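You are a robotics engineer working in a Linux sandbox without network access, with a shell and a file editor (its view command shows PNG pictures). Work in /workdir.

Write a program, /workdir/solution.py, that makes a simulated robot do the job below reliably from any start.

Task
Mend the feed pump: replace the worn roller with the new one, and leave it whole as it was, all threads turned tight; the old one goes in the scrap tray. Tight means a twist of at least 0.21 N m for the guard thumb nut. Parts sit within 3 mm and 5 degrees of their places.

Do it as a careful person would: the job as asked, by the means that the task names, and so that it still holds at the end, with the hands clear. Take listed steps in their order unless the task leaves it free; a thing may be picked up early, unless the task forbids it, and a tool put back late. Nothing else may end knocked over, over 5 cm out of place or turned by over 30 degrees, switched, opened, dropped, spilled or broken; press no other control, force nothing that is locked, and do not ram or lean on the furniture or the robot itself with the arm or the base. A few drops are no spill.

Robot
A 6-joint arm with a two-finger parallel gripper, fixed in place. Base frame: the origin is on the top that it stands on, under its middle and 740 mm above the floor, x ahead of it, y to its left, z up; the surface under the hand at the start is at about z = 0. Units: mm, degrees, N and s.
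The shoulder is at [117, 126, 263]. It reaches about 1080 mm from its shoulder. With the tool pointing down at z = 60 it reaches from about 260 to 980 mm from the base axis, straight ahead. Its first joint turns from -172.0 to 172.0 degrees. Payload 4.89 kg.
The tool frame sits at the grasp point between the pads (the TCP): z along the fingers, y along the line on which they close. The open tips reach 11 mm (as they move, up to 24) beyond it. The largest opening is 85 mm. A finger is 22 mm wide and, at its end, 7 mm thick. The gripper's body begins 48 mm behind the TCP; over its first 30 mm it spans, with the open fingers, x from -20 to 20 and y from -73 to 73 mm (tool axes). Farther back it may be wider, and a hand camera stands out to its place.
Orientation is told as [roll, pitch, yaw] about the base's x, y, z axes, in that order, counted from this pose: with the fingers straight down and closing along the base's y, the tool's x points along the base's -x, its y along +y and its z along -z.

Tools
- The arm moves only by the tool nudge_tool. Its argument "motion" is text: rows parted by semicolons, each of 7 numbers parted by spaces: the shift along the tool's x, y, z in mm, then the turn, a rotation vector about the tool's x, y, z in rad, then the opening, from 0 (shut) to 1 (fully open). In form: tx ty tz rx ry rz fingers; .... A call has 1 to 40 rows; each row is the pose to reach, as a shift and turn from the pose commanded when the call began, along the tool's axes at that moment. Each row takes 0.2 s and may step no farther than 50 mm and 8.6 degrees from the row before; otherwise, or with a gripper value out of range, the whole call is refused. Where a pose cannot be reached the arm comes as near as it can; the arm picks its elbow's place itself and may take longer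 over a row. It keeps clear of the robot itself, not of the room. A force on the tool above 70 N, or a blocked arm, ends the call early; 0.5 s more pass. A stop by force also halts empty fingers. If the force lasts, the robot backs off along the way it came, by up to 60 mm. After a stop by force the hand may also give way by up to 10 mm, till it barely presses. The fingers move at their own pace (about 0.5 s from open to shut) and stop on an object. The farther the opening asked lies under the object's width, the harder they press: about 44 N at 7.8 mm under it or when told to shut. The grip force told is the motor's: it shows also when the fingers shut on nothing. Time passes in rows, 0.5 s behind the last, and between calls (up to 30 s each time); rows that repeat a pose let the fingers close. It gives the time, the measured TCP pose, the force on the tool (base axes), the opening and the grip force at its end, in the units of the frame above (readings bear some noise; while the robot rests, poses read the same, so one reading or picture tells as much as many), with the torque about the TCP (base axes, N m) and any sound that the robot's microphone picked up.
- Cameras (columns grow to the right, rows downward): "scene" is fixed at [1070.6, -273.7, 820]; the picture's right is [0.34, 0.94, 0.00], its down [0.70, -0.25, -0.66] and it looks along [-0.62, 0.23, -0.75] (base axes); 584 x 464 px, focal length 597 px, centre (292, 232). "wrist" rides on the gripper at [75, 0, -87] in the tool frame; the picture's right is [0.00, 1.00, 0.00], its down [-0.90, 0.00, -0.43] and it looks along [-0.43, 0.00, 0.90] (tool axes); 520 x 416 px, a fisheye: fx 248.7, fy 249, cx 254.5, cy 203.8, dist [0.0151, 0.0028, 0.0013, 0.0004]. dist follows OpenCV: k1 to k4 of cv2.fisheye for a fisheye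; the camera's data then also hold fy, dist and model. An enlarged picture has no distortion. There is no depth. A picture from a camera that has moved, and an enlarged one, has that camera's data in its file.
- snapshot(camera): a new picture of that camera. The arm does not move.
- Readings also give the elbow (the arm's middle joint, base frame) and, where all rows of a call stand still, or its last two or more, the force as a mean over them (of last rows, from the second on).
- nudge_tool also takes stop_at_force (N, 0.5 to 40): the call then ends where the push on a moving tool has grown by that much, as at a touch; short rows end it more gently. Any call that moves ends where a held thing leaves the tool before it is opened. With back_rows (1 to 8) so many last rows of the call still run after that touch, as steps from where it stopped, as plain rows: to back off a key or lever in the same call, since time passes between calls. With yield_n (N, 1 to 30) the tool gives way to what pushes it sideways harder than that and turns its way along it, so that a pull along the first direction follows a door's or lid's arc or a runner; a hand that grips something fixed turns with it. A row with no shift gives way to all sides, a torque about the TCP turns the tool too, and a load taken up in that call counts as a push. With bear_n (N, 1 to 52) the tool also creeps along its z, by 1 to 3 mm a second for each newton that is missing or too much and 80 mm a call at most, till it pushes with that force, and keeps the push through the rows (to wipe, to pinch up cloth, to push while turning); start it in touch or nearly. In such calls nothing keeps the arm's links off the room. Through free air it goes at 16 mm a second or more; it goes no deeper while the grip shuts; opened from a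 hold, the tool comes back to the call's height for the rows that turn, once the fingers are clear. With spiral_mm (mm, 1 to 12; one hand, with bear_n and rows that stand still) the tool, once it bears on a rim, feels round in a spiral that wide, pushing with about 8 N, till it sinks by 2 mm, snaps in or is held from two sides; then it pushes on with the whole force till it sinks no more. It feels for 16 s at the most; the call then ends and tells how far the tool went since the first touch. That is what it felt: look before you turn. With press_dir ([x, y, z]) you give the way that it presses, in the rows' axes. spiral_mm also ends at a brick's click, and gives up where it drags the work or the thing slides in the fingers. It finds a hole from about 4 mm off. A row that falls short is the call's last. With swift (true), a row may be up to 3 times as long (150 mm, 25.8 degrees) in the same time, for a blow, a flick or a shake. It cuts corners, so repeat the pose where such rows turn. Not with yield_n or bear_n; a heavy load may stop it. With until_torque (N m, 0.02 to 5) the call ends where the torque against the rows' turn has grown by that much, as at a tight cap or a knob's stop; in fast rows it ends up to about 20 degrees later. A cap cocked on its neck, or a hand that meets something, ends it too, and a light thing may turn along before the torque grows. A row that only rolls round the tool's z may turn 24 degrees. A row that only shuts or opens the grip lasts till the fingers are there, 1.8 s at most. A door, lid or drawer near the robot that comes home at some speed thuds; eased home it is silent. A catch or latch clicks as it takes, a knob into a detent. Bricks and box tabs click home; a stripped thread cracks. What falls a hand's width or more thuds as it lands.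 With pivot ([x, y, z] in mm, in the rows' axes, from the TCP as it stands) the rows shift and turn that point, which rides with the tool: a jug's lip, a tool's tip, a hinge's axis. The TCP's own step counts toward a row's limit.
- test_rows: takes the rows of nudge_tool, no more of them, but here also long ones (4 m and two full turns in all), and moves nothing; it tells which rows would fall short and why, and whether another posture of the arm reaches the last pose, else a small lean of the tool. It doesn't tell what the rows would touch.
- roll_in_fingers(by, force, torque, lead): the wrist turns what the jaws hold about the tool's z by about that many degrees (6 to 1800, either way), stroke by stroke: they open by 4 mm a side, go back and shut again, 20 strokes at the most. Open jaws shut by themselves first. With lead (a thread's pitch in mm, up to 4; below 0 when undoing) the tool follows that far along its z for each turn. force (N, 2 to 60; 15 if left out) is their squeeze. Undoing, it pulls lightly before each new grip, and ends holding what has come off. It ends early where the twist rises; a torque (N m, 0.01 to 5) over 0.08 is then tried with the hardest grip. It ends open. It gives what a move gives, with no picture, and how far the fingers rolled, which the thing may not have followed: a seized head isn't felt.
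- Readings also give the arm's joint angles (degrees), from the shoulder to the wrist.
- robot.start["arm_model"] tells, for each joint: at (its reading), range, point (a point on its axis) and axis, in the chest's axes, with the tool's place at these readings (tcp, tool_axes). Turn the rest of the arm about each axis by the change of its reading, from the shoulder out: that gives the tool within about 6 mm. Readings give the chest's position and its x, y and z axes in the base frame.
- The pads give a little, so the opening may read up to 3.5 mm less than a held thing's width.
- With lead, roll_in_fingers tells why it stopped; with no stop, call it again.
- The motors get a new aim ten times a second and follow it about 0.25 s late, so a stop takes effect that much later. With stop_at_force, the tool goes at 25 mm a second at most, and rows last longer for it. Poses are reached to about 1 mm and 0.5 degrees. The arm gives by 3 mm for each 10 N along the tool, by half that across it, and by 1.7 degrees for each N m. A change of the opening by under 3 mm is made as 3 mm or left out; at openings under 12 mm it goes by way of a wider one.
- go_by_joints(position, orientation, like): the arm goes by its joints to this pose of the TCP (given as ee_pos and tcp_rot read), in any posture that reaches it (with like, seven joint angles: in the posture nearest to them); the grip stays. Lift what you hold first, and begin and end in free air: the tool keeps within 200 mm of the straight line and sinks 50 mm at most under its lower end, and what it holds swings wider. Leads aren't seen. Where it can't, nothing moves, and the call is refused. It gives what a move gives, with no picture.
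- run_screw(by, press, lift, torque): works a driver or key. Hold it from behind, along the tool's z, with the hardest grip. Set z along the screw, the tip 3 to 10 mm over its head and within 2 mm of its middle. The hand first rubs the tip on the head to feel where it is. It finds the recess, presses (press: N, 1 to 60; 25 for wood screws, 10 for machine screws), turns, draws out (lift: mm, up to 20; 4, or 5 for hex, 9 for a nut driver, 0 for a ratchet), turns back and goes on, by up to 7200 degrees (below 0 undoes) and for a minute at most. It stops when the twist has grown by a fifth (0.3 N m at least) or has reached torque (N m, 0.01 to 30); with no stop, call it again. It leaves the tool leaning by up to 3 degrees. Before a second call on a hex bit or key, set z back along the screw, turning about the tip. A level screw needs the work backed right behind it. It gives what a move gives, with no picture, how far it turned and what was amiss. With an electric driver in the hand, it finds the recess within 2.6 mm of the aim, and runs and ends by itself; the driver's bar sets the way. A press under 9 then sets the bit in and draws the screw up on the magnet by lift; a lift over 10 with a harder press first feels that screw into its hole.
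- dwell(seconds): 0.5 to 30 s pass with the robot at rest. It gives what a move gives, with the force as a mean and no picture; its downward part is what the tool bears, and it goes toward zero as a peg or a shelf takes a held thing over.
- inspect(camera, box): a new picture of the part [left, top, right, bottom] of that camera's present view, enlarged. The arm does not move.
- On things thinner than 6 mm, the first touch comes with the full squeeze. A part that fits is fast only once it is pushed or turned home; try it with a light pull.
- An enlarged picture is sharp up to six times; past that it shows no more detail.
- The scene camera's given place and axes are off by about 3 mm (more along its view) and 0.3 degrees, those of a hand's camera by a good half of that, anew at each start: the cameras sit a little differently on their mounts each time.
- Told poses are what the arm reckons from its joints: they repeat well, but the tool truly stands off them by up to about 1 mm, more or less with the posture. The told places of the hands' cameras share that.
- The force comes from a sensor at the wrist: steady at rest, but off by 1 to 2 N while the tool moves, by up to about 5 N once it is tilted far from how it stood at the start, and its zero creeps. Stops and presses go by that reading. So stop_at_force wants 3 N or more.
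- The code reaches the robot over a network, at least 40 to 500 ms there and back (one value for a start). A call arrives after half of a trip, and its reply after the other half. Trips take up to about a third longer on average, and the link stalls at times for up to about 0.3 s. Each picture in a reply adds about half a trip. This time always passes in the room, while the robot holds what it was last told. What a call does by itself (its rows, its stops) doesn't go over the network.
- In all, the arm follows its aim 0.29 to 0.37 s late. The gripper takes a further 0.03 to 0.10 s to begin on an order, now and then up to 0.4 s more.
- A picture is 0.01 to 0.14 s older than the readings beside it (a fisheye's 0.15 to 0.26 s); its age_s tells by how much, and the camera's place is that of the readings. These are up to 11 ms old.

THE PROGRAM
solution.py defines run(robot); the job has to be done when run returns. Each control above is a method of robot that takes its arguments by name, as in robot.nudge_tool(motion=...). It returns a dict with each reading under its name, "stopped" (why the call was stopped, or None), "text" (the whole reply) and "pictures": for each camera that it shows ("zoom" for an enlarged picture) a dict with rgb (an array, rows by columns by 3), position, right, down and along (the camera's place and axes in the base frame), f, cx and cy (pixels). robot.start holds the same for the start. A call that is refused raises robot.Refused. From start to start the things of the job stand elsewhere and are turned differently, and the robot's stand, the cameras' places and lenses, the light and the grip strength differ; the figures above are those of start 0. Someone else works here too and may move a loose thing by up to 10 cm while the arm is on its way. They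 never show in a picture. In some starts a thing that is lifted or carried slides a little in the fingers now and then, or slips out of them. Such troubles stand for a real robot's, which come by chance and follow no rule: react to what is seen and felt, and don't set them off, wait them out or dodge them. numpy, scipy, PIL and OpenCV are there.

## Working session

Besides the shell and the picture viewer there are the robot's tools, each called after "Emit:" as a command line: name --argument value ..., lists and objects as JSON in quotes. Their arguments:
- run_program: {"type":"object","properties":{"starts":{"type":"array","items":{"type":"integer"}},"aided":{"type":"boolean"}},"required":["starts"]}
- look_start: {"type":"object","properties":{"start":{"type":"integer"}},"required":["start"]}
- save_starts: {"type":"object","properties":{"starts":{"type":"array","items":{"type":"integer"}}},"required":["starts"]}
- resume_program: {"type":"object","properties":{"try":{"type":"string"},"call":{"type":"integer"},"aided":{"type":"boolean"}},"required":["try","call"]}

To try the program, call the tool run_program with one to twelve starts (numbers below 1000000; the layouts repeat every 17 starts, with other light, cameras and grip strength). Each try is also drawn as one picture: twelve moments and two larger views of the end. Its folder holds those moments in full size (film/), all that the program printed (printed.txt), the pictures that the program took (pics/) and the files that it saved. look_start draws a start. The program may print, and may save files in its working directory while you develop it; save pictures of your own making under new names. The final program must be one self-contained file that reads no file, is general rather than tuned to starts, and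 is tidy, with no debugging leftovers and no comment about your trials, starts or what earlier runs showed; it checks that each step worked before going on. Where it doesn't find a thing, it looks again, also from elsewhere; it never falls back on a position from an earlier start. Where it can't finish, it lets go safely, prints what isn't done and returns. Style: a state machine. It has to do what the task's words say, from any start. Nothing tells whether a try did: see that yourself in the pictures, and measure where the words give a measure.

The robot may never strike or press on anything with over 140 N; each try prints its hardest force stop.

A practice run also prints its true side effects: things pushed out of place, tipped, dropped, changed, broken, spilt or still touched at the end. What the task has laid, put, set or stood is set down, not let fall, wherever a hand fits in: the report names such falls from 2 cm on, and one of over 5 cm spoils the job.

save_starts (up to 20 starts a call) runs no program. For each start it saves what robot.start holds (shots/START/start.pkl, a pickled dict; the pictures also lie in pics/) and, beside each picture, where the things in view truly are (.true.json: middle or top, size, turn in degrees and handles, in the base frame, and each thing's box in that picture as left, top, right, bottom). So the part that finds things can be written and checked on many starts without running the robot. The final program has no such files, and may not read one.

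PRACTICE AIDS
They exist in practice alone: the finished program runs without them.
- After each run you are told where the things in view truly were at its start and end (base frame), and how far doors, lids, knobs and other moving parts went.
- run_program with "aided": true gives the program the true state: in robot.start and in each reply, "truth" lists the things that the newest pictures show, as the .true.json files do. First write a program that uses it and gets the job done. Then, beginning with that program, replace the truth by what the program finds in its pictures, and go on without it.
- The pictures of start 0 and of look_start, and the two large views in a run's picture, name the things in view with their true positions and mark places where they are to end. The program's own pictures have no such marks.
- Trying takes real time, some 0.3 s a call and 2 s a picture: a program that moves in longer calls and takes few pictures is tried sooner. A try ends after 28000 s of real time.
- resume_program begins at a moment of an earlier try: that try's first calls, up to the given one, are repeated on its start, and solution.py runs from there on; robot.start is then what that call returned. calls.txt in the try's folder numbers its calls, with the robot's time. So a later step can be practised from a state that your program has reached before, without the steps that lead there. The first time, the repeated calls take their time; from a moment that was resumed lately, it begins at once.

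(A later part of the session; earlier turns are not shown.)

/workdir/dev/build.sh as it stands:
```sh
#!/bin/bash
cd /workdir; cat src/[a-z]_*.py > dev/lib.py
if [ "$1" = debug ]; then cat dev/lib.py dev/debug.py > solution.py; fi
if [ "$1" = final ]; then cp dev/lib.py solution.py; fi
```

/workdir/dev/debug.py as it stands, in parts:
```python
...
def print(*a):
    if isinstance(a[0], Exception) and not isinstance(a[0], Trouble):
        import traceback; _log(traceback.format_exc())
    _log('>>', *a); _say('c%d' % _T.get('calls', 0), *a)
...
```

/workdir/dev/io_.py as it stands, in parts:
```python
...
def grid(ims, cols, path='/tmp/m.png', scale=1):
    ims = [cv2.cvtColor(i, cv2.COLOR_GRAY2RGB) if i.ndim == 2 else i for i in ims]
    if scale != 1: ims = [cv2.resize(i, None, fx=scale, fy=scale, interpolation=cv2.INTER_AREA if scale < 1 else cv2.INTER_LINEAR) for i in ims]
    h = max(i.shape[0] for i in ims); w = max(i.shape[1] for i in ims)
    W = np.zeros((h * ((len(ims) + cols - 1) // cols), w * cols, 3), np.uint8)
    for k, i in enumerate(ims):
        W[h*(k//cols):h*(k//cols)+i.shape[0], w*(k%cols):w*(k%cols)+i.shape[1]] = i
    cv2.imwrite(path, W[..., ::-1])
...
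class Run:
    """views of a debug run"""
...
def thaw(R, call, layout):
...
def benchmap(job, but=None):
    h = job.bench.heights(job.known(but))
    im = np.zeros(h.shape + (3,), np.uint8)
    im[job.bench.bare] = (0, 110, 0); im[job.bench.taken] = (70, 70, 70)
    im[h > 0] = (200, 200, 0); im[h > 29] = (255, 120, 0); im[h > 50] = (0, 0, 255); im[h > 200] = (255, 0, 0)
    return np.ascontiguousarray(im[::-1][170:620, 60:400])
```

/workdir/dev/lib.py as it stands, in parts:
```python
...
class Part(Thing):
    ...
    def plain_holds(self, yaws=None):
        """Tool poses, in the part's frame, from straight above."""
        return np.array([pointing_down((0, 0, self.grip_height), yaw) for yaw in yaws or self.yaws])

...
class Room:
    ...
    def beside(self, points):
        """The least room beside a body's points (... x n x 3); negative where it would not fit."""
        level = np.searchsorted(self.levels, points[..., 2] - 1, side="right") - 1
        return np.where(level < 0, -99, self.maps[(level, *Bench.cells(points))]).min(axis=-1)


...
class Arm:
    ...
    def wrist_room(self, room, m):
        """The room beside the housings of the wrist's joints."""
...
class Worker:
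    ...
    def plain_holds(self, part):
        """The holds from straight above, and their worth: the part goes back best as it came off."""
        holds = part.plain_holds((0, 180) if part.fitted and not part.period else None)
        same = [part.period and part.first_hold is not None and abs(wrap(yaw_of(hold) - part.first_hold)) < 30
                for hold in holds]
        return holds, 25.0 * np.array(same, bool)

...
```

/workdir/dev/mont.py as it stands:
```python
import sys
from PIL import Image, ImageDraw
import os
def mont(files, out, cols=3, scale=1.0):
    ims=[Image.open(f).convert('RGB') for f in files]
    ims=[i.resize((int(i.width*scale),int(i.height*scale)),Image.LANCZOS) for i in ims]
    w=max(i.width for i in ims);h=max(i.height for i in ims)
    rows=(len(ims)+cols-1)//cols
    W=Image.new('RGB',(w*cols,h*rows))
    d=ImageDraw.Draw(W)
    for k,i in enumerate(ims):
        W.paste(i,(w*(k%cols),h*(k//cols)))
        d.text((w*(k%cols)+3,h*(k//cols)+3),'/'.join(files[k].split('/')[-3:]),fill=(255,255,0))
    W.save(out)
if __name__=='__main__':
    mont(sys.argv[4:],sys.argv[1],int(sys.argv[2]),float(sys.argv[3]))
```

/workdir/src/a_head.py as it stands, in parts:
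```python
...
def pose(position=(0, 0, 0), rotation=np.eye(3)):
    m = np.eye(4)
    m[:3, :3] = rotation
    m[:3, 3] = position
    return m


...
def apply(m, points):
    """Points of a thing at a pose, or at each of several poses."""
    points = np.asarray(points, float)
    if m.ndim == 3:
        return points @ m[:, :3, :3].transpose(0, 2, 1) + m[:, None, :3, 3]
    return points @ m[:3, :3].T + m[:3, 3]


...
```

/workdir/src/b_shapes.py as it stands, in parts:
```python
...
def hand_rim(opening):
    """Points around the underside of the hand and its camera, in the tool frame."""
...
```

```bash
cd /workdir; cat > dev/lg.sh <<'E'
#!/bin/bash
# lg.sh run from-call lines [width]
awk -v c="$2" '{ if (match($0, /c[0-9]+ (t|cpu)/)) { n=substr($0,RSTART+1,RLENGTH-3)+0; if (n>=c) f=1 } } f{print}' /workdir/runs/$1/log.txt | sed -E 's/^ *//; s/ +/ /g; s/stopped in row/STOP/; s/.stop_at_force.: //' | cut -c1-${4:-160} | head -$3
E
chmod +x dev/lg.sh; echo ---8; dev/lg.sh 014_start8 192 34 420 | cut -c1-420; echo ---9; dev/lg.sh 014_start9 121 24; echo ---10; grep -n "STATE" runs/014_start10/log.txt | tail -12;  dev/lg.sh 014_start10 121 50
```

```text
---8
c192 t320 n2 p[608.9, -243.2, 175.0] r[-0.1, -0.1, -3.2] F[-0.3, -0.8, 0.0] Tz -0.01 w25.8 j6 -34 
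STATE check_seat guard c192 cpu 16
truth tor guard[608, -244, 125]/-3/0
fit#54 handle pic193 match 0.99 seen 0.76 p [ 609.1 -243.5 111.8] yaw -3.1 tilt 0.0 moved [-0.1 -0. -0.2] 
STATE fetch thumb nut 1 c193 cpu 16
c195 t323 n7 p[426.5, -196.9, 192.6] r[0.1, 0.0, -10.5] F[-0.3, -0.8, -0.4] Tz 0.00 w43.3 j6 -36 
fit#55 nut pic197 match 0.78 seen 1.00 p [ 426.4 -197.7 0. ] yaw -70.5 tilt 0.0 moved [-0. -0.2 0. ] 
c198 t325 n7 p[425.7, -197.2, 46.0] r[0.1, 0.1, -10.5] F[-0.8, -1.0, 0.1] Tz 0.02 w43.3 j6 -37 
fit#56 nut pic199 match 0.81 seen 1.00 p [ 426.1 -197.5 0. ] yaw -70.5 tilt 0.0 moved [-0. 0.1 0. ] 
c200 t327 n2 p[425.8, -197.2, 46.1] r[0.1, 0.1, -10.5] F[-0.9, -1.0, 0.5] Tz 0.01 w43.3 j6 -37 
c201 t328 n4 {6} p[426.1, -197.4, 27.2] r[0.1, 0.1, -10.5] F[-0.4, -0.5, 0.6] Tz 0.00 w43.3 j6 -37 
c202 t330 n1 p[426.1, -197.4, 27.1] r[0.1, 0.1, -10.5] F[-0.6, -0.8, 0.4] Tz 0.00 w29.6 j6 -37 
STATE slip_on thumb nut 1 c202 cpu 16
c203 t332 n15 p[426.0, -197.2, 192.5] r[0.0, 0.0, 9.6] F[-0.5, -0.9, -0.1] Tz 0.00 w0.0 j6 -57 heard: thud | STOP 8: the held thing left the tool; the commanded pose is now the measured one
c204 t333 n1 p[426.0, -197.2, 192.5] r[0.0, 0.0, 9.6] F[-0.7, -1.2, -0.3] Tz 0.00 w0.0 j6 -57 
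>> the thumb nut 1 has left the fingers
STATE retrieve thumb nut 1 c204 cpu 17
c205 t335 n2 p[426.0, -197.2, 192.4] r[0.0, 0.0, 9.6] F[-0.6, -0.8, -0.4] Tz 0.00 w85.1 j6 -57 
STATE find_again thumb nut 1 c205 cpu 17
c206 t337 n10 p[402.4, -152.8, 380.1] r[-0.1, -0.2, -24.8] F[-0.3, -1.0, 0.5] Tz 0.00 w85.1 j6 -20 
truth thumb nut[422, -197, 8]/40/0
fit#57 nut pic208 match 0.86 seen 1.00 p [ 422.2 -196.8 2.2] yaw -0.0 tilt 0.0 moved [-0. 0.5 2.2] 
STATE fetch thumb nut 1 c208 cpu 17
c210 t340 n6 p[422.2, -196.8, 192.3] r[0.0, 0.1, -30.0] F[-0.5, -0.7, 0.5] Tz 0.02 w42.9 j6 -18 
fit#58 nut pic212 match 0.79 seen 1.00 p [ 422.4 -197.4 0. ] yaw -0.0 tilt 0.0 moved [0.2 0.4 0. ] 
c213 t343 n7 p[422.3, -196.9, 46.3] r[0.0, 0.1, -29.9] F[-0.2, -0.9, 0.2] Tz 0.03 w42.9 j6 -18 
fit#59 nut pic214 match 0.86 seen 1.00 p [ 421.8 -197.2 0. ] yaw -0.0 tilt 0.0 moved [-0. -0.1 0. ] 
c215 t344 n2 p[421.7, -197.6, 46.5] r[0.0, 0.1, -29.9] F[-0.4, -1.0, 0.0] Tz 0.01 w42.9 j6 -18 
c216 t346 n4 {6} p[421.6, -197.4, 27.1] r[0.0, 0.1, -29.9] F[-0.1, -0.7, 0.3] Tz 0.02 w42.9 j6 -18 
c217 t347 n1 p[421.6, -197.4, 27.1] r[0.0, 0.1, -29.9] F[-0.5, -0.6, 0.4] Tz 0.01 w28.1 j6 -18 
STATE slip_on thumb nut 1 c217 cpu 17
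c218 t351 n16 p[542.8, -238.4, 191.7] r[-0.1, 0.1, 121.4] F[-1.2, -0.5, -0.3] Tz 0.00 w28.1 j6 -162 
truth thumb nut[542, -238, 173]/-169/0
fit#60 body pic219 match 0.80 seen 0.94 p [ 609.3 -243.4 0. ] yaw -3.6 tilt 0.0 moved [-0. -0.3 0. ] 
---9
c121 t266 n1 p[728.8, -179.7, 40.4] r[-0.2, 0.0, -8.9] F[-0.4, 0.3, 0.5] Tz 0.00 w31.6 j6 -17 
c122 t268 n2 p[729.0, -179.5, 70.0] r[-0.2, 0.0, -8.9] F[0.0, 0.0, 0.0] Tz -0.01 w31.6 j6 -17 
STATE fetch new roller c122 cpu 11
truth rn roller[728, -180, 17]/15/0
c124 t272 n14 p[771.7, 31.9, 191.8] r[-0.1, 0.2, 90.1] F[-0.1, -0.7, 0.3] Tz -0.01 w34.8 j6 -98 
fit#33 roller pic126 match 0.00 seen 1.00 p [764.8 25.6 0. ] yaw -0.0 tilt 0.0 moved [0.1 0.2 0. ] 
>> the new roller is not where it was
STATE find_again new roller c126 cpu 11
c127 t276 n12 p[730.5, 59.8, 380.0] r[0.2, 0.0, 2.3] F[-0.1, -0.2, 0.1] Tz 0.00 w85.2 j6 -9 
c129 t279 n6 p[668.4, -143.0, 380.1] r[0.3, 0.0, 2.3] F[0.0, 0.4, -0.2] Tz -0.02 w85.2 j6 -28 
fit#34 roller pic131 match 0.05 seen 0.70 p [1095.6 -341.5 -0. ] yaw -0.0 tilt 0.0 moved [-0.2 -0.4 -0. ] 
c132 t282 n6 p[800.9, 2.9, 379.8] r[0.2, 0.1, 2.4] F[-0.2, -0.1, 0.2] Tz -0.02 w85.2 j6 -13 
fit#35 roller pic134 match 0.00 seen 1.00 p [ 606.7 -110.5 -0. ] yaw -0.0 tilt 0.0 moved [ 0.7 -0.5 -0. ] 
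c135 t286 n7 p[615.3, 195.4, 380.3] r[0.2, 0.0, 2.3] F[0.2, -0.1, -0.3] Tz 0.01 w85.2 j6 4 
fit#36 roller pic137 match 0.05 seen 1.00 p [1017.4 256.7 0.1] yaw -0.0 tilt 0.0 moved [0.2 1.2 0.1] 
fit#37 roller pic138 match 0.08 seen 1.00 p [589.4 -97.1 0.1] yaw -0.0 tilt 0.0 moved [-0.1 -0.2 0.1] 
fit#38 roller pic139 match 0.12 seen 1.00 p [523.6 -45.2 -0.1] yaw -0.0 tilt 0.0 moved [ 0.2 0.3 -0.1] 
fit#39 roller pic140 match 0.27 seen 1.00 p [ 584.6 -120.1 0.1] yaw -0.0 tilt 0.0 moved [ 0.1 -0.4 0.1] 
c141 t290 n5 p[793.5, 182.1, 379.8] r[0.2, 0.1, 2.3] F[0.0, 0.0, -0.2] Tz -0.01 w85.2 j6 1 
fit#40 roller pic143 match 0.14 seen 1.00 p [543.5 -57. -0. ] yaw -0.0 tilt 0.0 moved [-0.3 0.4 -0. ] 
fit#41 roller pic144 match 0.00 seen 1.00 p [557. 12.2 0. ] yaw -0.0 tilt 0.0 moved [ 0.3 -0.3 0. ] 
fit#42 roller pic145 match 0.22 seen 1.00 p [ 684.1 -240. -0.3] yaw -0.0 tilt 0.0 moved [-0.6 1. -0.3] 
fit#43 roller pic146 match 0.15 seen 1.00 p [728.7 -89.5 -0.1] yaw -0.0 tilt 0.0 moved [ 0.1 0.7 -0.1] 
c147 t295 n9 p[808.3, -188.1, 379.6] r[0.3, 0.0, 2.3] F[0.3, 0.1, 0.0] Tz -0.01 w85.2 j6 -26 
---10
120:STATE tell_worn worn roller c99 cpu 10
124:STATE lift_off worn roller c102 cpu 10
133:STATE scrap worn roller c111 cpu 11
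146:STATE fetch new roller c121 cpu 11
155:STATE park new roller c130 cpu 12
166:STATE fetch new roller c139 cpu 12
176:STATE park new roller c149 cpu 13
186:STATE fetch new roller c158 cpu 13
196:STATE park new roller c168 cpu 14
207:STATE fetch new roller c177 cpu 14
215:STATE find_again new roller c183 cpu 15
218:STATE give_up new roller c186 cpu 15
c121 t244 n2 p[510.4, -533.5, 72.6] r[0.3, 0.0, -63.0] F[-0.2, 0.6, 0.5] Tz -0.02 w31.9 j6 2 
STATE fetch new roller c121 cpu 11
truth rn roller[510, -533, 17]/-34/0
c123 t248 n16 p[356.0, -225.6, 191.9] r[0.2, 0.1, 30.2] F[0.0, -1.1, -0.3] Tz -0.01 w35.3 j6 -88 
fit#32 roller pic125 match 0.95 seen 1.00 p [ 356. -225.7 0. ] yaw -0.0 tilt 0.0 moved [-0.3 0.3 0. ] 
c126 t251 n7 p[348.0, -230.2, 57.4] r[0.1, -12.2, 30.1] F[-0.1, 1.0, 0.7] Tz -0.02 w35.3 j6 -99 
fit#33 roller pic127 match 0.96 seen 1.00 p [ 356. -226.2 0. ] yaw -0.0 tilt 0.0 moved [-0. 0.1 0. ] 
c128 t252 n2 p[347.9, -230.9, 57.1] r[0.0, -12.1, 30.1] F[-0.1, 0.6, 0.9] Tz -0.02 w35.3 j6 -99 
c129 t254 n6 {6} p[352.4, -227.9, 28.0] r[0.1, -12.1, 30.1] F[-0.1, -0.4, 1.2] Tz 0.03 w35.3 j6 -98 
c130 t256 n1 p[353.5, -227.7, 28.0] r[0.1, -12.1, 30.1] F[-0.2, -0.5, 0.5] Tz 0.02 w19.7 j6 -98 
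STATE park new roller c130 cpu 12
truth roller[356, -227, 13]/-95/0
c132 t258 n8 p[339.9, -212.1, 191.9] r[-0.1, -12.1, 45.0] F[0.2, 0.4, 0.0] Tz 0.00 w19.7 j6 -114 
truth roller[342, -210, 177]/-80/0
c134 t260 n4 p[339.3, -212.4, 68.2] r[-0.1, -12.1, 44.9] F[-0.2, 0.3, -0.1] Tz 0.00 w19.7 j6 -114 
truth roller[341, -211, 53]/-80/0
fit#34 roller pic135 match 0.98 seen 0.51 p [ 341.2 -210.6 40.4] yaw 14.8 tilt 0.2 moved [-0.2 -0.2 0.2] 
c136 t261 n2 p[339.5, -211.6, 39.5] r[0.2, -12.2, 44.9] F[-0.9, -0.2, 0.5] Tz 0.00 w19.7 j6 -114 
c137 t264 n7 {4} p[340.0, -212.4, 28.1] r[0.2, -12.2, 44.9] F[-0.1, 0.0, 0.5] Tz 0.01 w19.7 j6 -114 STOP 7: FORCE; LINE
c138 t265 n1 p[340.0, -212.4, 28.0] r[0.2, -12.2, 44.9] F[-0.3, 0.0, 0.5] Tz 0.01 w32.4 j6 -114 
c139 t266 n2 p[339.7, -212.0, 58.0] r[0.2, -12.2, 44.9] F[0.4, -0.2, 0.2] Tz 0.01 w32.4 j6 -114 
STATE fetch new roller c139 cpu 12
truth roller[342, -211, 13]/-80/0
c141 t268 n7 p[342.0, -210.2, 192.1] r[-0.2, 0.0, 44.9] F[0.0, -0.1, 0.0] Tz -0.02 w32.4 j6 -104 
fit#35 roller pic143 match 0.95 seen 1.00 p [ 342. -210.1 0. ] yaw 14.8 tilt 0.0 moved [0.1 0.4 0. ] 
c144 t271 n7 p[334.6, -216.7, 57.3] r[0.1, -11.9, 44.9] F[-0.8, 0.4, 0.1] Tz -0.03 w32.4 j6 -114 
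fit#36 roller pic145 match 0.96 seen 1.00 p [ 342. -210.4 0. ] yaw 14.8 tilt 0.0 moved [ 0.1 -0.1 0. ] 
c146 t272 n2 p[334.6, -217.6, 57.2] r[0.1, -11.9, 44.9] F[-0.1, 0.6, -0.2] Tz -0.01 w32.4 j6 -114 
c147 t274 n2 p[335.5, -216.5, 57.1] r[0.1, -11.9, 44.9] F[-0.8, 0.4, 0.1] Tz -0.03 w32.4 j6 -114 
c148 t275 n6 {6} p[339.9, -212.1, 27.9] r[0.1, -11.9, 44.9] F[-0.2, 0.6, -0.3] Tz 0.00 w32.4 j6 -113 
c149 t277 n1 p[339.8, -212.1, 28.3] r[0.1, -11.9, 44.9] F[0.1, -0.2, -0.4] Tz 0.03 w19.7 j6 -113 
STATE park new roller c149 cpu 13
c151 t279 n7 p[340.2, -212.5, 191.7] r[0.1, -11.9, 44.9] F[-0.2, -0.1, -0.3] Tz 0.00 w19.7 j6 -113 
truth roller[342, -211, 177]/-80/0
c153 t281 n4 p[339.6, -211.6, 68.0] r[0.1, -11.9, 44.8] F[-0.6, -0.1, -0.1] Tz 0.01 w19.7 j6 -113 
truth roller[341, -210, 53]/-80/0
fit#37 roller pic154 match 0.93 seen 0.51 p [ 341.3 -209.8 40.5] yaw 14.7 tilt 0.0 moved [-0.8 -0.7 0.7] 
c155 t282 n2 p[339.7, -211.6, 39.6] r[0.1, -11.9, 44.8] F[-0.3, 0.8, 0.5] Tz 0.00 w19.7 j6 -113 
c156 t284 n7 {4} p[339.6, -211.4, 27.7] r[0.1, -11.9, 44.9] F[-0.3, 0.7, -0.3] Tz -0.01 w19.7 j6 -113 STOP 7: FORCE; LINE
c157 t286 n1 p[339.7, -212.6, 27.4] r[0.1, -11.9, 44.9] F[0.0, 0.5, -0.3] Tz 0.00 w32.4 j6 -113 
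c158 t287 n2 p[339.6, -212.1, 57.6] r[0.1, -11.9, 44.9] F[-0.7, 0.0, 0.3] Tz -0.04 w32.4 j6 -113 
STATE fetch new roller c158 cpu 13
truth roller[341, -210, 13]/-79/0
c160 t289 n7 p[341.1, -209.9, 192.2] r[-0.2, -0.3, 44.7] F[0.2, 0.1, 0.1] Tz 0.00 w32.4 j6 -104 
fit#38 roller pic162 match 0.95 seen 1.00 p [ 341.6 -209.3 0. ] yaw 14.8 tilt 0.0 moved [0.4 0.3 0. ] 
c163 t292 n7 p[334.2, -216.1, 57.7] r[0.1, -12.0, 44.9] F[-0.5, 0.6, 0.2] Tz 0.01 w32.4 j6 -115 
fit#39 roller pic164 match 0.96 seen 1.00 p [ 341.7 -209.6 0. ] yaw 14.8 tilt 0.0 moved [ 0. -0. 0.] 
c165 t293 n2 p[334.2, -216.0, 57.7] r[0.0, -12.0, 44.9] F[-0.7, 0.4, 0.0] Tz 0.01 w32.4 j6 -115 
c166 t294 n2 p[335.5, -215.9, 57.8] r[0.0, -12.0, 44.9] F[-1.0, 0.5, 0.0] Tz -0.01 w32.4 j6 -114 
c167 t296 n6 {6} p[339.4, -212.3, 27.9] r[0.1, -12.0, 44.9] F[-0.1, -0.5, 0.3] Tz 0.04 w32.4 j6 -113 
```

```bash
cd /workdir; sed -n 1,16p runs/014_start9/log.txt | cut -c1-130; awk '/STATE slip_on spider/{f=1} f{print}' runs/014_start11/log.txt | sed -E 's/^ *//; s/ +/ /g; s/stopped in row/STOP/; s/.stop_at_force.: //' | cut -c1-140 | head -36; dev/build.sh; cat > /tmp/t1.py <<'E'
import sys; sys.path.insert(0,'/workdir/dev')
from io_ import *
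import re
R=Run('/workdir/runs/014_start10'); b=thaw(R,121,10)
ims=[benchmap(b,b.new), cv2.imread('/workdir/runs/014_start10/pics/000_scene.png')[...,::-1]]
room=b.room(b.new); tools=b.new.pose@b.new.plain_holds()
print(b.arm.wrist_room(room,tools).round(), room.beside(L.apply(tools,L.hand_rim(34))).round())
for l in open('/workdir/runs/014_start9/log.txt'):
    m=re.match(r' *fit#(\d+) roller pic\d+ match (\S+)',l)
    if m and float(m[2])>0.55: ims.append(cv2.imread('/workdir/runs/014_start9/fit_%03d.jpg'%int(m[1]))[...,::-1]); break
grid(ims,3)
E
python /tmp/t1.py
```

```text
STATE survey None c0 cpu 0
    c1 t3 n10  p[464.9, -126.5, 379.7] r[0.1, -0.3, -18.9] F[0.3, 0.0, 0.2] Tz -0.01 w85.2 j6 -17 
      truth or spider[483, -163, 97]/7/0 p leaflet[465, 113, 133]/17/0 rn roller[503, -177, 73]/7/0 roller[270, -231, 13]/-55/0 ro
      fit#1 body pic3 match 0.85 seen 1.00 p [ 483.  -164.2   -2.2] yaw 7.5 tilt 0.0 moved [ 0.1 -1.  -2.2] 
      fit#2 body pic3 match 0.22 seen 1.00 p [ 461.5 -192.1   -1. ] yaw 97.5 tilt 0.0 moved [ 0.1 -1.6 -1. ] 
      fit#3 body pic3 match 0.74 seen 1.00 p [ 483.  -164.2   -2.2] yaw -172.5 tilt 0.0 moved [ 0.1 -1.  -2.2] 
      fit#4 body pic3 match 0.24 seen 1.00 p [ 461.4 -192.1   -5.2] yaw -82.5 tilt 0.0 moved [ 1.9 -1.6 -5.2] 
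      fit#5 tray pic4 match 0.42 seen 1.00 p [ 708.5 -178.8   -0.5] yaw 51.3 tilt 0.0 moved [ 0.4 -1.6 -0.5] 
      fit#6 tray pic4 match 0.98 seen 1.00 p [ 727.8 -174.2   -2. ] yaw 141.3 tilt 0.0 moved [ 1.7  0.  -2. ] 
      fit#7 roller pic5 match 0.12 seen 1.00 p [ 380.1 -197.2    0.1] yaw -0.0 tilt 0.0 moved [-0.4 -1.   0.1] 
      fit#8 roller pic6 match 0.64 seen 0.52 p [771.7  31.4   0.2] yaw -0.0 tilt 0.0 moved [0.4 0.2 0.2] 
    c7 t11 n6  p[335.1, -292.8, 379.5] r[0.0, 0.0, -18.9] F[0.3, 0.2, 0.3] Tz 0.00 w85.2 j6 -47 
    c9 t14 n8  p[645.1, -250.3, 379.1] r[-0.1, 0.2, -18.9] F[0.0, -0.7, 0.3] Tz -0.02 w85.2 j6 -16 
      truth crap tray[729, -180, 15]/-39/0
STATE calibrate None c10 cpu 4
    c11 t16 n6  p[482.9, -164.0, 249.5] r[0.1, 0.0, -18.4] F[0.3, -0.6, -0.2] Tz -0.02 w85.2 j6 -20 
STATE slip_on spider c151 cpu 13
truth or spider[420, 20, 11]/-75/0
c153 t324 n10 p[546.6, -63.2, 191.9] r[0.0, 0.0, -20.0] F[0.1, -0.8, 1.0] Tz 0.01 w17.6 j6 -3 
truth or spider[550, -59, 169]/-41/0
fit#40 body pic154 match 0.87 seen 0.78 p [546.8 -62.8 0. ] yaw -49.8 tilt 0.0 moved [ 0.3 -0.2 0. ] 
c155 t326 n3 p[546.4, -62.9, 140.8] r[0.1, 0.0, -20.1] F[0.6, -1.4, 0.7] Tz 0.02 w17.6 j6 -3 
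truth or spider[550, -59, 118]/-41/0
fit#41 spider pic156 match 0.63 seen 0.41 p [546.1 -65.3 106.2] yaw -48.0 tilt 0.2 moved [ 0.2 0.6 -0.1] 
fit#42 spider pic156 match 0.62 seen 0.42 p [546.2 -65.4 105.9] yaw -48.0 tilt 0.2 moved [-1. 0.6 2.6] 
fit#43 spider pic156 match 0.75 seen 0.41 p [546.9 -63.5 105.4] yaw -42.6 tilt 0.2 moved [-1.4 2.4 5.2] 
fit#44 spider pic156 match 0.36 seen 0.43 p [549.8 -65.7 97.8] yaw -46.7 tilt 0.2 moved [0.2 0.4 0.6] 
fit#45 spider pic156 match 0.65 seen 0.43 p [545.8 -65.4 106.6] yaw -48.6 tilt 0.2 moved [ 1.3 -0.1 -2.6] 
fit#46 body pic157 match 0.84 seen 0.66 p [547.2 -63. 0. ] yaw -49.8 tilt 0.0 moved [ 0.4 -0.3 0. ] 
c158 t329 n2 p[546.9, -62.1, 133.5] r[0.1, 0.1, -27.3] F[0.4, -0.7, 1.5] Tz 0.02 w17.6 j6 4 
c159 t331 n6 {5} p[547.1, -63.1, 126.4] r[-0.1, 0.0, -27.4] F[-0.2, -3.0, 0.9] Tz -0.04 w17.6 j6 4 STOP 5: FORCE; LINE
truth or spider[551, -60, 103]/-48/0
fit#47 spider pic160 match 0.90 seen 0.41 p [547.4 -63.1 91.9] yaw -48.7 tilt 0.3 moved [-0.3 0.5 0.9] 
c161 t333 n3 {9} p[546.7, -62.7, 125.9] r[0.0, -0.2, -27.5] F[0.1, -2.0, 0.1] Tz 0.00 w17.6 j6 4 STOP 3: FORCE; LINE
truth or spider[551, -59, 103]/-49/2
fit#48 spider pic162 match 0.90 seen 0.40 p [547. -63.2 91.3] yaw -49.5 tilt 0.1 moved [-0.2 -0.2 -0.1] 
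c163 t335 n2 {15} p[546.3, -62.7, 132.5] r[0.0, -0.2, -27.5] F[0.5, -0.6, 0.7] Tz 0.01 w17.6 j6 4 
c164 t337 n2 p[548.1, -62.6, 132.2] r[0.0, -0.2, -28.0] F[-0.4, -0.3, 0.7] Tz 0.01 w17.6 j6 5 
c165 t338 n5 {5} p[547.5, -62.7, 126.3] r[-0.1, -0.1, -28.0] F[-1.3, -0.2, 2.2] Tz 0.03 w17.6 j6 5 STOP 4: FORCE; LINE
truth or spider[552, -59, 103]/-48/1
fit#49 spider pic166 match 0.88 seen 0.40 p [547.8 -63. 92. ] yaw -49.2 tilt 0.2 moved [-0.1 0.2 0.3] 
c167 t340 n3 {9} p[547.7, -62.8, 126.3] r[-0.2, 0.1, -28.1] F[-1.2, -0.6, 2.3] Tz 0.01 w17.6 j6 5 STOP 3: FORCE; LINE
truth or spider[552, -59, 103]/-49/1
fit#50 spider pic168 match 0.88 seen 0.40 p [547.8 -63.2 91.9] yaw -49.3 tilt 0.4 moved [-0.1 0.1 -0. ] 
c169 t342 n2 {15} p[548.4, -62.1, 132.5] r[-0.2, 0.1, -28.1] F[0.4, -1.3, 0.9] Tz 0.00 w17.6 j6 5 
c170 t344 n2 p[546.7, -61.1, 132.3] r[-0.2, 0.1, -28.6] F[0.1, -1.2, 0.0] Tz -0.02 w17.6 j6 6 
c171 t345 n5 {5} p[547.0, -61.9, 126.4] r[-0.3, 0.1, -28.5] F[-0.1, -0.9, 2.2] Tz 0.04 w17.6 j6 6 STOP 4: FORCE; LINE
truth or spider[551, -58, 104]/-48/2
fit#51 spider pic172 match 0.87 seen 0.40 p [547.3 -62.5 91.5] yaw -49.6 tilt 0.5 moved [ 0.2 -0.1 -0.5] 
c173 t348 n3 {9} p[546.6, -62.7, 125.6] r[-0.3, 0.1, -28.6] F[-1.0, -2.4, 2.2] Tz -0.05 w17.6 j6 6 STOP 3: FORCE; LINE
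truth or spider[551, -59, 103]/-48/3
fit#52 spider pic174 match 0.83 seen 0.41 p [546.8 -63.6 90.5] yaw -49.6 tilt 0.5 moved [-0. 0.1 -0.2] 
[-4. -4. -4. -4. -4. -4. -4. -4. -4. -4. -4. -4. -4. -4. -4. -4. -4. -4.
 -4. -4. -4. -4. -4. -4.] [  7.  15.  17.  17.  17.  16.   8.  -3.  -7.  -4.  -4.  -4. -25. -38.
 -44. -42. -44. -40. -28. -11.  -7.  -4.  -4.  -4.]
```

View /tmp/m.png

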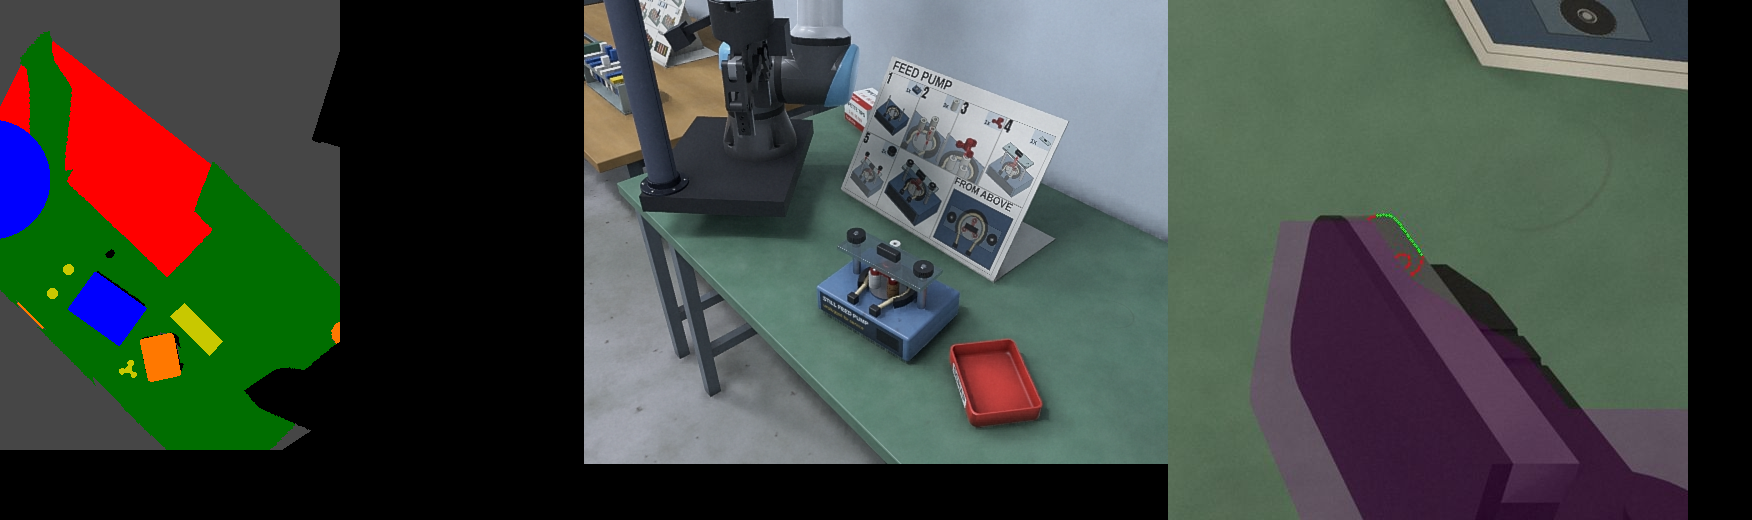

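```bash
cd /workdir; dev/lg.sh 014_start11 141 16 130; echo ...; awk '/STATE slip_on spider/{f=1} /STATE fetch guard/{f=0} f{print}' runs/014_start11/log.txt | grep -E "\{'stop_at_force': 9|STATE|truth" | sed -E 's/^ *//; s/ +/ /g; s/stopped in row/STOP/; s/.stop_at_force.: //' | cut -c1-105 | tail -32; dev/lg.sh 014_start11 235 22 130; cd runs; python ../dev/mont.py /tmp/m.png 4 0.7 014_start11/fit_039.jpg 014_start11/fit_041.jpg 014_start11/fit_043.jpg 014_start11/fit_048.jpg
```

```text
c141 t308 n2 p[550.9, -84.3, 128.5] r[0.0, 0.1, -80.0] F[0.0, -0.8, 0.9] Tz 0.00 w32.4 j6 55 
STATE check_seat new roller c141 cpu 12
truth roller[551, -84, 73]/110/0
fit#37 roller pic142 match 0.97 seen 1.00 p [551. -83.6 60.4] yaw -79.8 tilt 0.0 moved [-0.1 0.2 0.4] 
STATE fetch spider c142 cpu 12
c144 t312 n9 p[414.3, 18.6, 192.2] r[0.1, -0.2, -45.2] F[0.1, -0.4, 2.2] Tz -0.02 w32.4 j6 26 
fit#38 spider pic146 match 0.87 seen 1.00 p [414.4 18.8 0. ] yaw -75.0 tilt 0.0 moved [0.1 0.4 0. ] 
c147 t315 n6 p[414.5, 19.0, 51.7] r[0.1, -0.2, -45.2] F[0.1, -0.8, 1.6] Tz 0.03 w32.4 j6 26 
fit#39 spider pic148 match 0.88 seen 0.74 p [414.4 18.4 0. ] yaw -74.9 tilt 0.0 moved [ 0. -0.2 0. ] 
c149 t317 n2 p[414.3, 19.1, 51.6] r[0.1, -0.2, -45.2] F[0.2, -0.9, 1.2] Tz 0.02 w32.4 j6 26 
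c150 t319 n4 {6} p[414.3, 18.8, 34.6] r[0.1, -0.2, -45.2] F[0.0, -0.4, 1.9] Tz 0.03 w32.4 j6 26 
c151 t320 n1 p[414.2, 18.8, 34.6] r[0.1, -0.2, -45.2] F[0.3, -0.4, 1.8] Tz 0.02 w18.0 j6 26 
STATE slip_on spider c151 cpu 13
truth or spider[420, 20, 11]/-75/0
c153 t324 n10 p[546.6, -63.2, 191.9] r[0.0, 0.0, -20.0] F[0.1, -0.8, 1.0] Tz 0.01 w17.6 j6 -3 
truth or spider[550, -59, 169]/-41/0
...
c173 t348 n3 {9} p[546.6, -62.7, 125.6] r[-0.3, 0.1, -28.6] F[-1.0, -2.4, 2.2] Tz -0.05 w17.6 j6 6 STOP 3
truth or spider[551, -59, 103]/-48/3
truth or spider[550, -59, 103]/-48/4
c179 t355 n3 {9} p[546.1, -62.5, 125.2] r[0.2, -0.3, -28.8] F[0.1, -1.0, 1.3] Tz 0.01 w17.6 j6 6 STOP 3: 
truth or spider[550, -59, 103]/-48/6
truth or spider[550, -60, 105]/-48/1
c185 t363 n4 {9} p[547.1, -63.3, 126.0] r[0.3, 0.1, -28.9] F[1.0, -0.5, 2.2] Tz -0.02 w17.6 j6 6 STOP 4: 
truth or spider[551, -59, 103]/-48/1
truth or spider[554, -59, 105]/-49/0
c191 t370 n4 {9} p[549.9, -62.8, 127.5] r[0.2, 0.1, -30.4] F[0.2, -0.7, 2.6] Tz 0.02 w17.6 j6 7 STOP 3: F
truth or spider[553, -57, 105]/-49/0
c197 t377 n4 {9} p[549.2, -60.8, 127.5] r[0.2, 0.1, -30.9] F[1.1, -0.5, 2.3] Tz 0.02 w17.6 j6 8 STOP 3: F
truth or spider[551, -57, 105]/-49/0
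c203 t384 n4 {9} p[547.2, -60.5, 127.4] r[0.3, 0.1, -30.9] F[0.8, -0.5, 1.8] Tz 0.01 w17.6 j6 8 STOP 3: F
truth or spider[549, -57, 105]/-49/0
c209 t391 n4 {9} p[545.0, -61.0, 127.4] r[0.2, 0.1, -30.9] F[0.6, -1.5, 2.0] Tz 0.02 w17.6 j6 8 STOP 3: F
truth or spider[549, -60, 105]/-49/0
c215 t398 n4 {9} p[546.0, -63.5, 125.5] r[0.7, -0.5, -31.5] F[3.4, -0.2, -0.4] Tz -0.04 w17.6 j6 8 STOP 4
truth or spider[550, -60, 103]/-49/1
truth or spider[549, -62, 105]/-49/0
c221 t405 n4 {9} p[545.1, -64.9, 127.1] r[0.1, -0.2, -31.6] F[1.4, 0.6, 1.2] Tz 0.02 w17.6 j6 8 STOP 3: F
truth or spider[549, -62, 105]/-49/1
truth or spider[551, -63, 105]/-50/0
c227 t412 n4 {9} p[546.6, -66.2, 127.3] r[0.0, -0.2, -32.6] F[0.4, -1.0, 2.5] Tz 0.02 w17.6 j6 9 STOP 3: 
truth or spider[552, -62, 105]/-50/0
c233 t419 n4 {9} p[548.5, -65.1, 126.8] r[0.1, 0.1, -32.6] F[0.2, 0.4, 2.1] Tz 0.03 w17.6 j6 9 STOP 3: FO
STATE slip_on spider c235 cpu 16
truth or spider[553, -62, 109]/-50/0
truth or spider[551, -59, 170]/-50/0
truth or spider[551, -60, 117]/-50/0
STATE check_seat spider c245 cpu 16
truth or spider[551, -60, 97]/-49/0
c235 t420 n1 {15} p[549.3, -65.5, 131.5] r[0.0, 0.0, -32.7] F[0.7, -0.2, 0.6] Tz 0.01 w17.6 j6 9 
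>> the spider does not go on
STATE slip_on spider c235 cpu 16
truth or spider[553, -62, 109]/-50/0
c237 t423 n5 p[546.8, -62.6, 191.8] r[0.0, 0.0, -32.6] F[0.8, -0.8, 0.4] Tz -0.01 w17.6 j6 9 
truth or spider[551, -59, 170]/-50/0
fit#73 body pic238 match 0.87 seen 0.76 p [547.2 -62.8 0. ] yaw -49.8 tilt 0.0 moved [-0. 0.2 0. ] 
c239 t425 n3 p[547.1, -63.0, 139.3] r[0.0, 0.0, -32.6] F[1.0, -0.6, 2.1] Tz 0.03 w17.6 j6 9 
truth or spider[551, -60, 117]/-50/0
fit#74 spider pic240 match 0.92 seen 0.43 p [547.2 -63. 105.8] yaw -50.1 tilt 0.2 moved [-0. -0.1 -0.1] 
fit#75 body pic241 match 0.86 seen 0.64 p [546.9 -63. 0. ] yaw -49.8 tilt 0.0 moved [-0.3 -0.2 0. ] 
c242 t428 n2 p[547.0, -63.0, 131.4] r[0.0, 0.0, -32.1] F[0.5, -0.4, 1.8] Tz 0.03 w17.6 j6 9 
c243 t430 n5 {5} p[547.2, -63.0, 119.1] r[0.0, 0.0, -32.2] F[0.6, -0.9, 2.0] Tz 0.03 w17.6 j6 9 STOP 5: FORCE; LINE
c244 t432 n1 p[547.2, -63.0, 119.0] r[0.0, 0.0, -32.1] F[0.8, -0.6, 1.8] Tz 0.03 w30.1 j6 9 
c245 t433 n2 p[546.9, -62.9, 149.2] r[0.0, 0.0, -32.2] F[0.3, -0.8, 1.0] Tz 0.00 w30.4 j6 9 
STATE check_seat spider c245 cpu 16
truth or spider[551, -60, 97]/-49/0
fit#76 spider pic246 match 0.88 seen 0.83 p [547.2 -62.7 86.3] yaw -49.3 tilt 0.0 moved [-0.1 0.3 0.3] 
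STATE fetch guard c246 cpu 17
c248 t437 n8 p[750.8, -162.4, 191.8] r[-0.1, 0.0, 0.3] F[-0.4, -0.8, 1.5] Tz 0.01 w27.2 j6 -24 
fit#77 handle pic250 match 1.00 seen 1.00 p [ 751. -162.3 0. ] yaw -179.8 tilt 0.0 moved [-0.4 -0.2 0. ] 
c251 t440 n6 p[751.1, -162.1, 54.9] r[-0.1, 0.0, 0.3] F[-0.1, -1.4, 1.8] Tz 0.03 w27.2 j6 -24 
```

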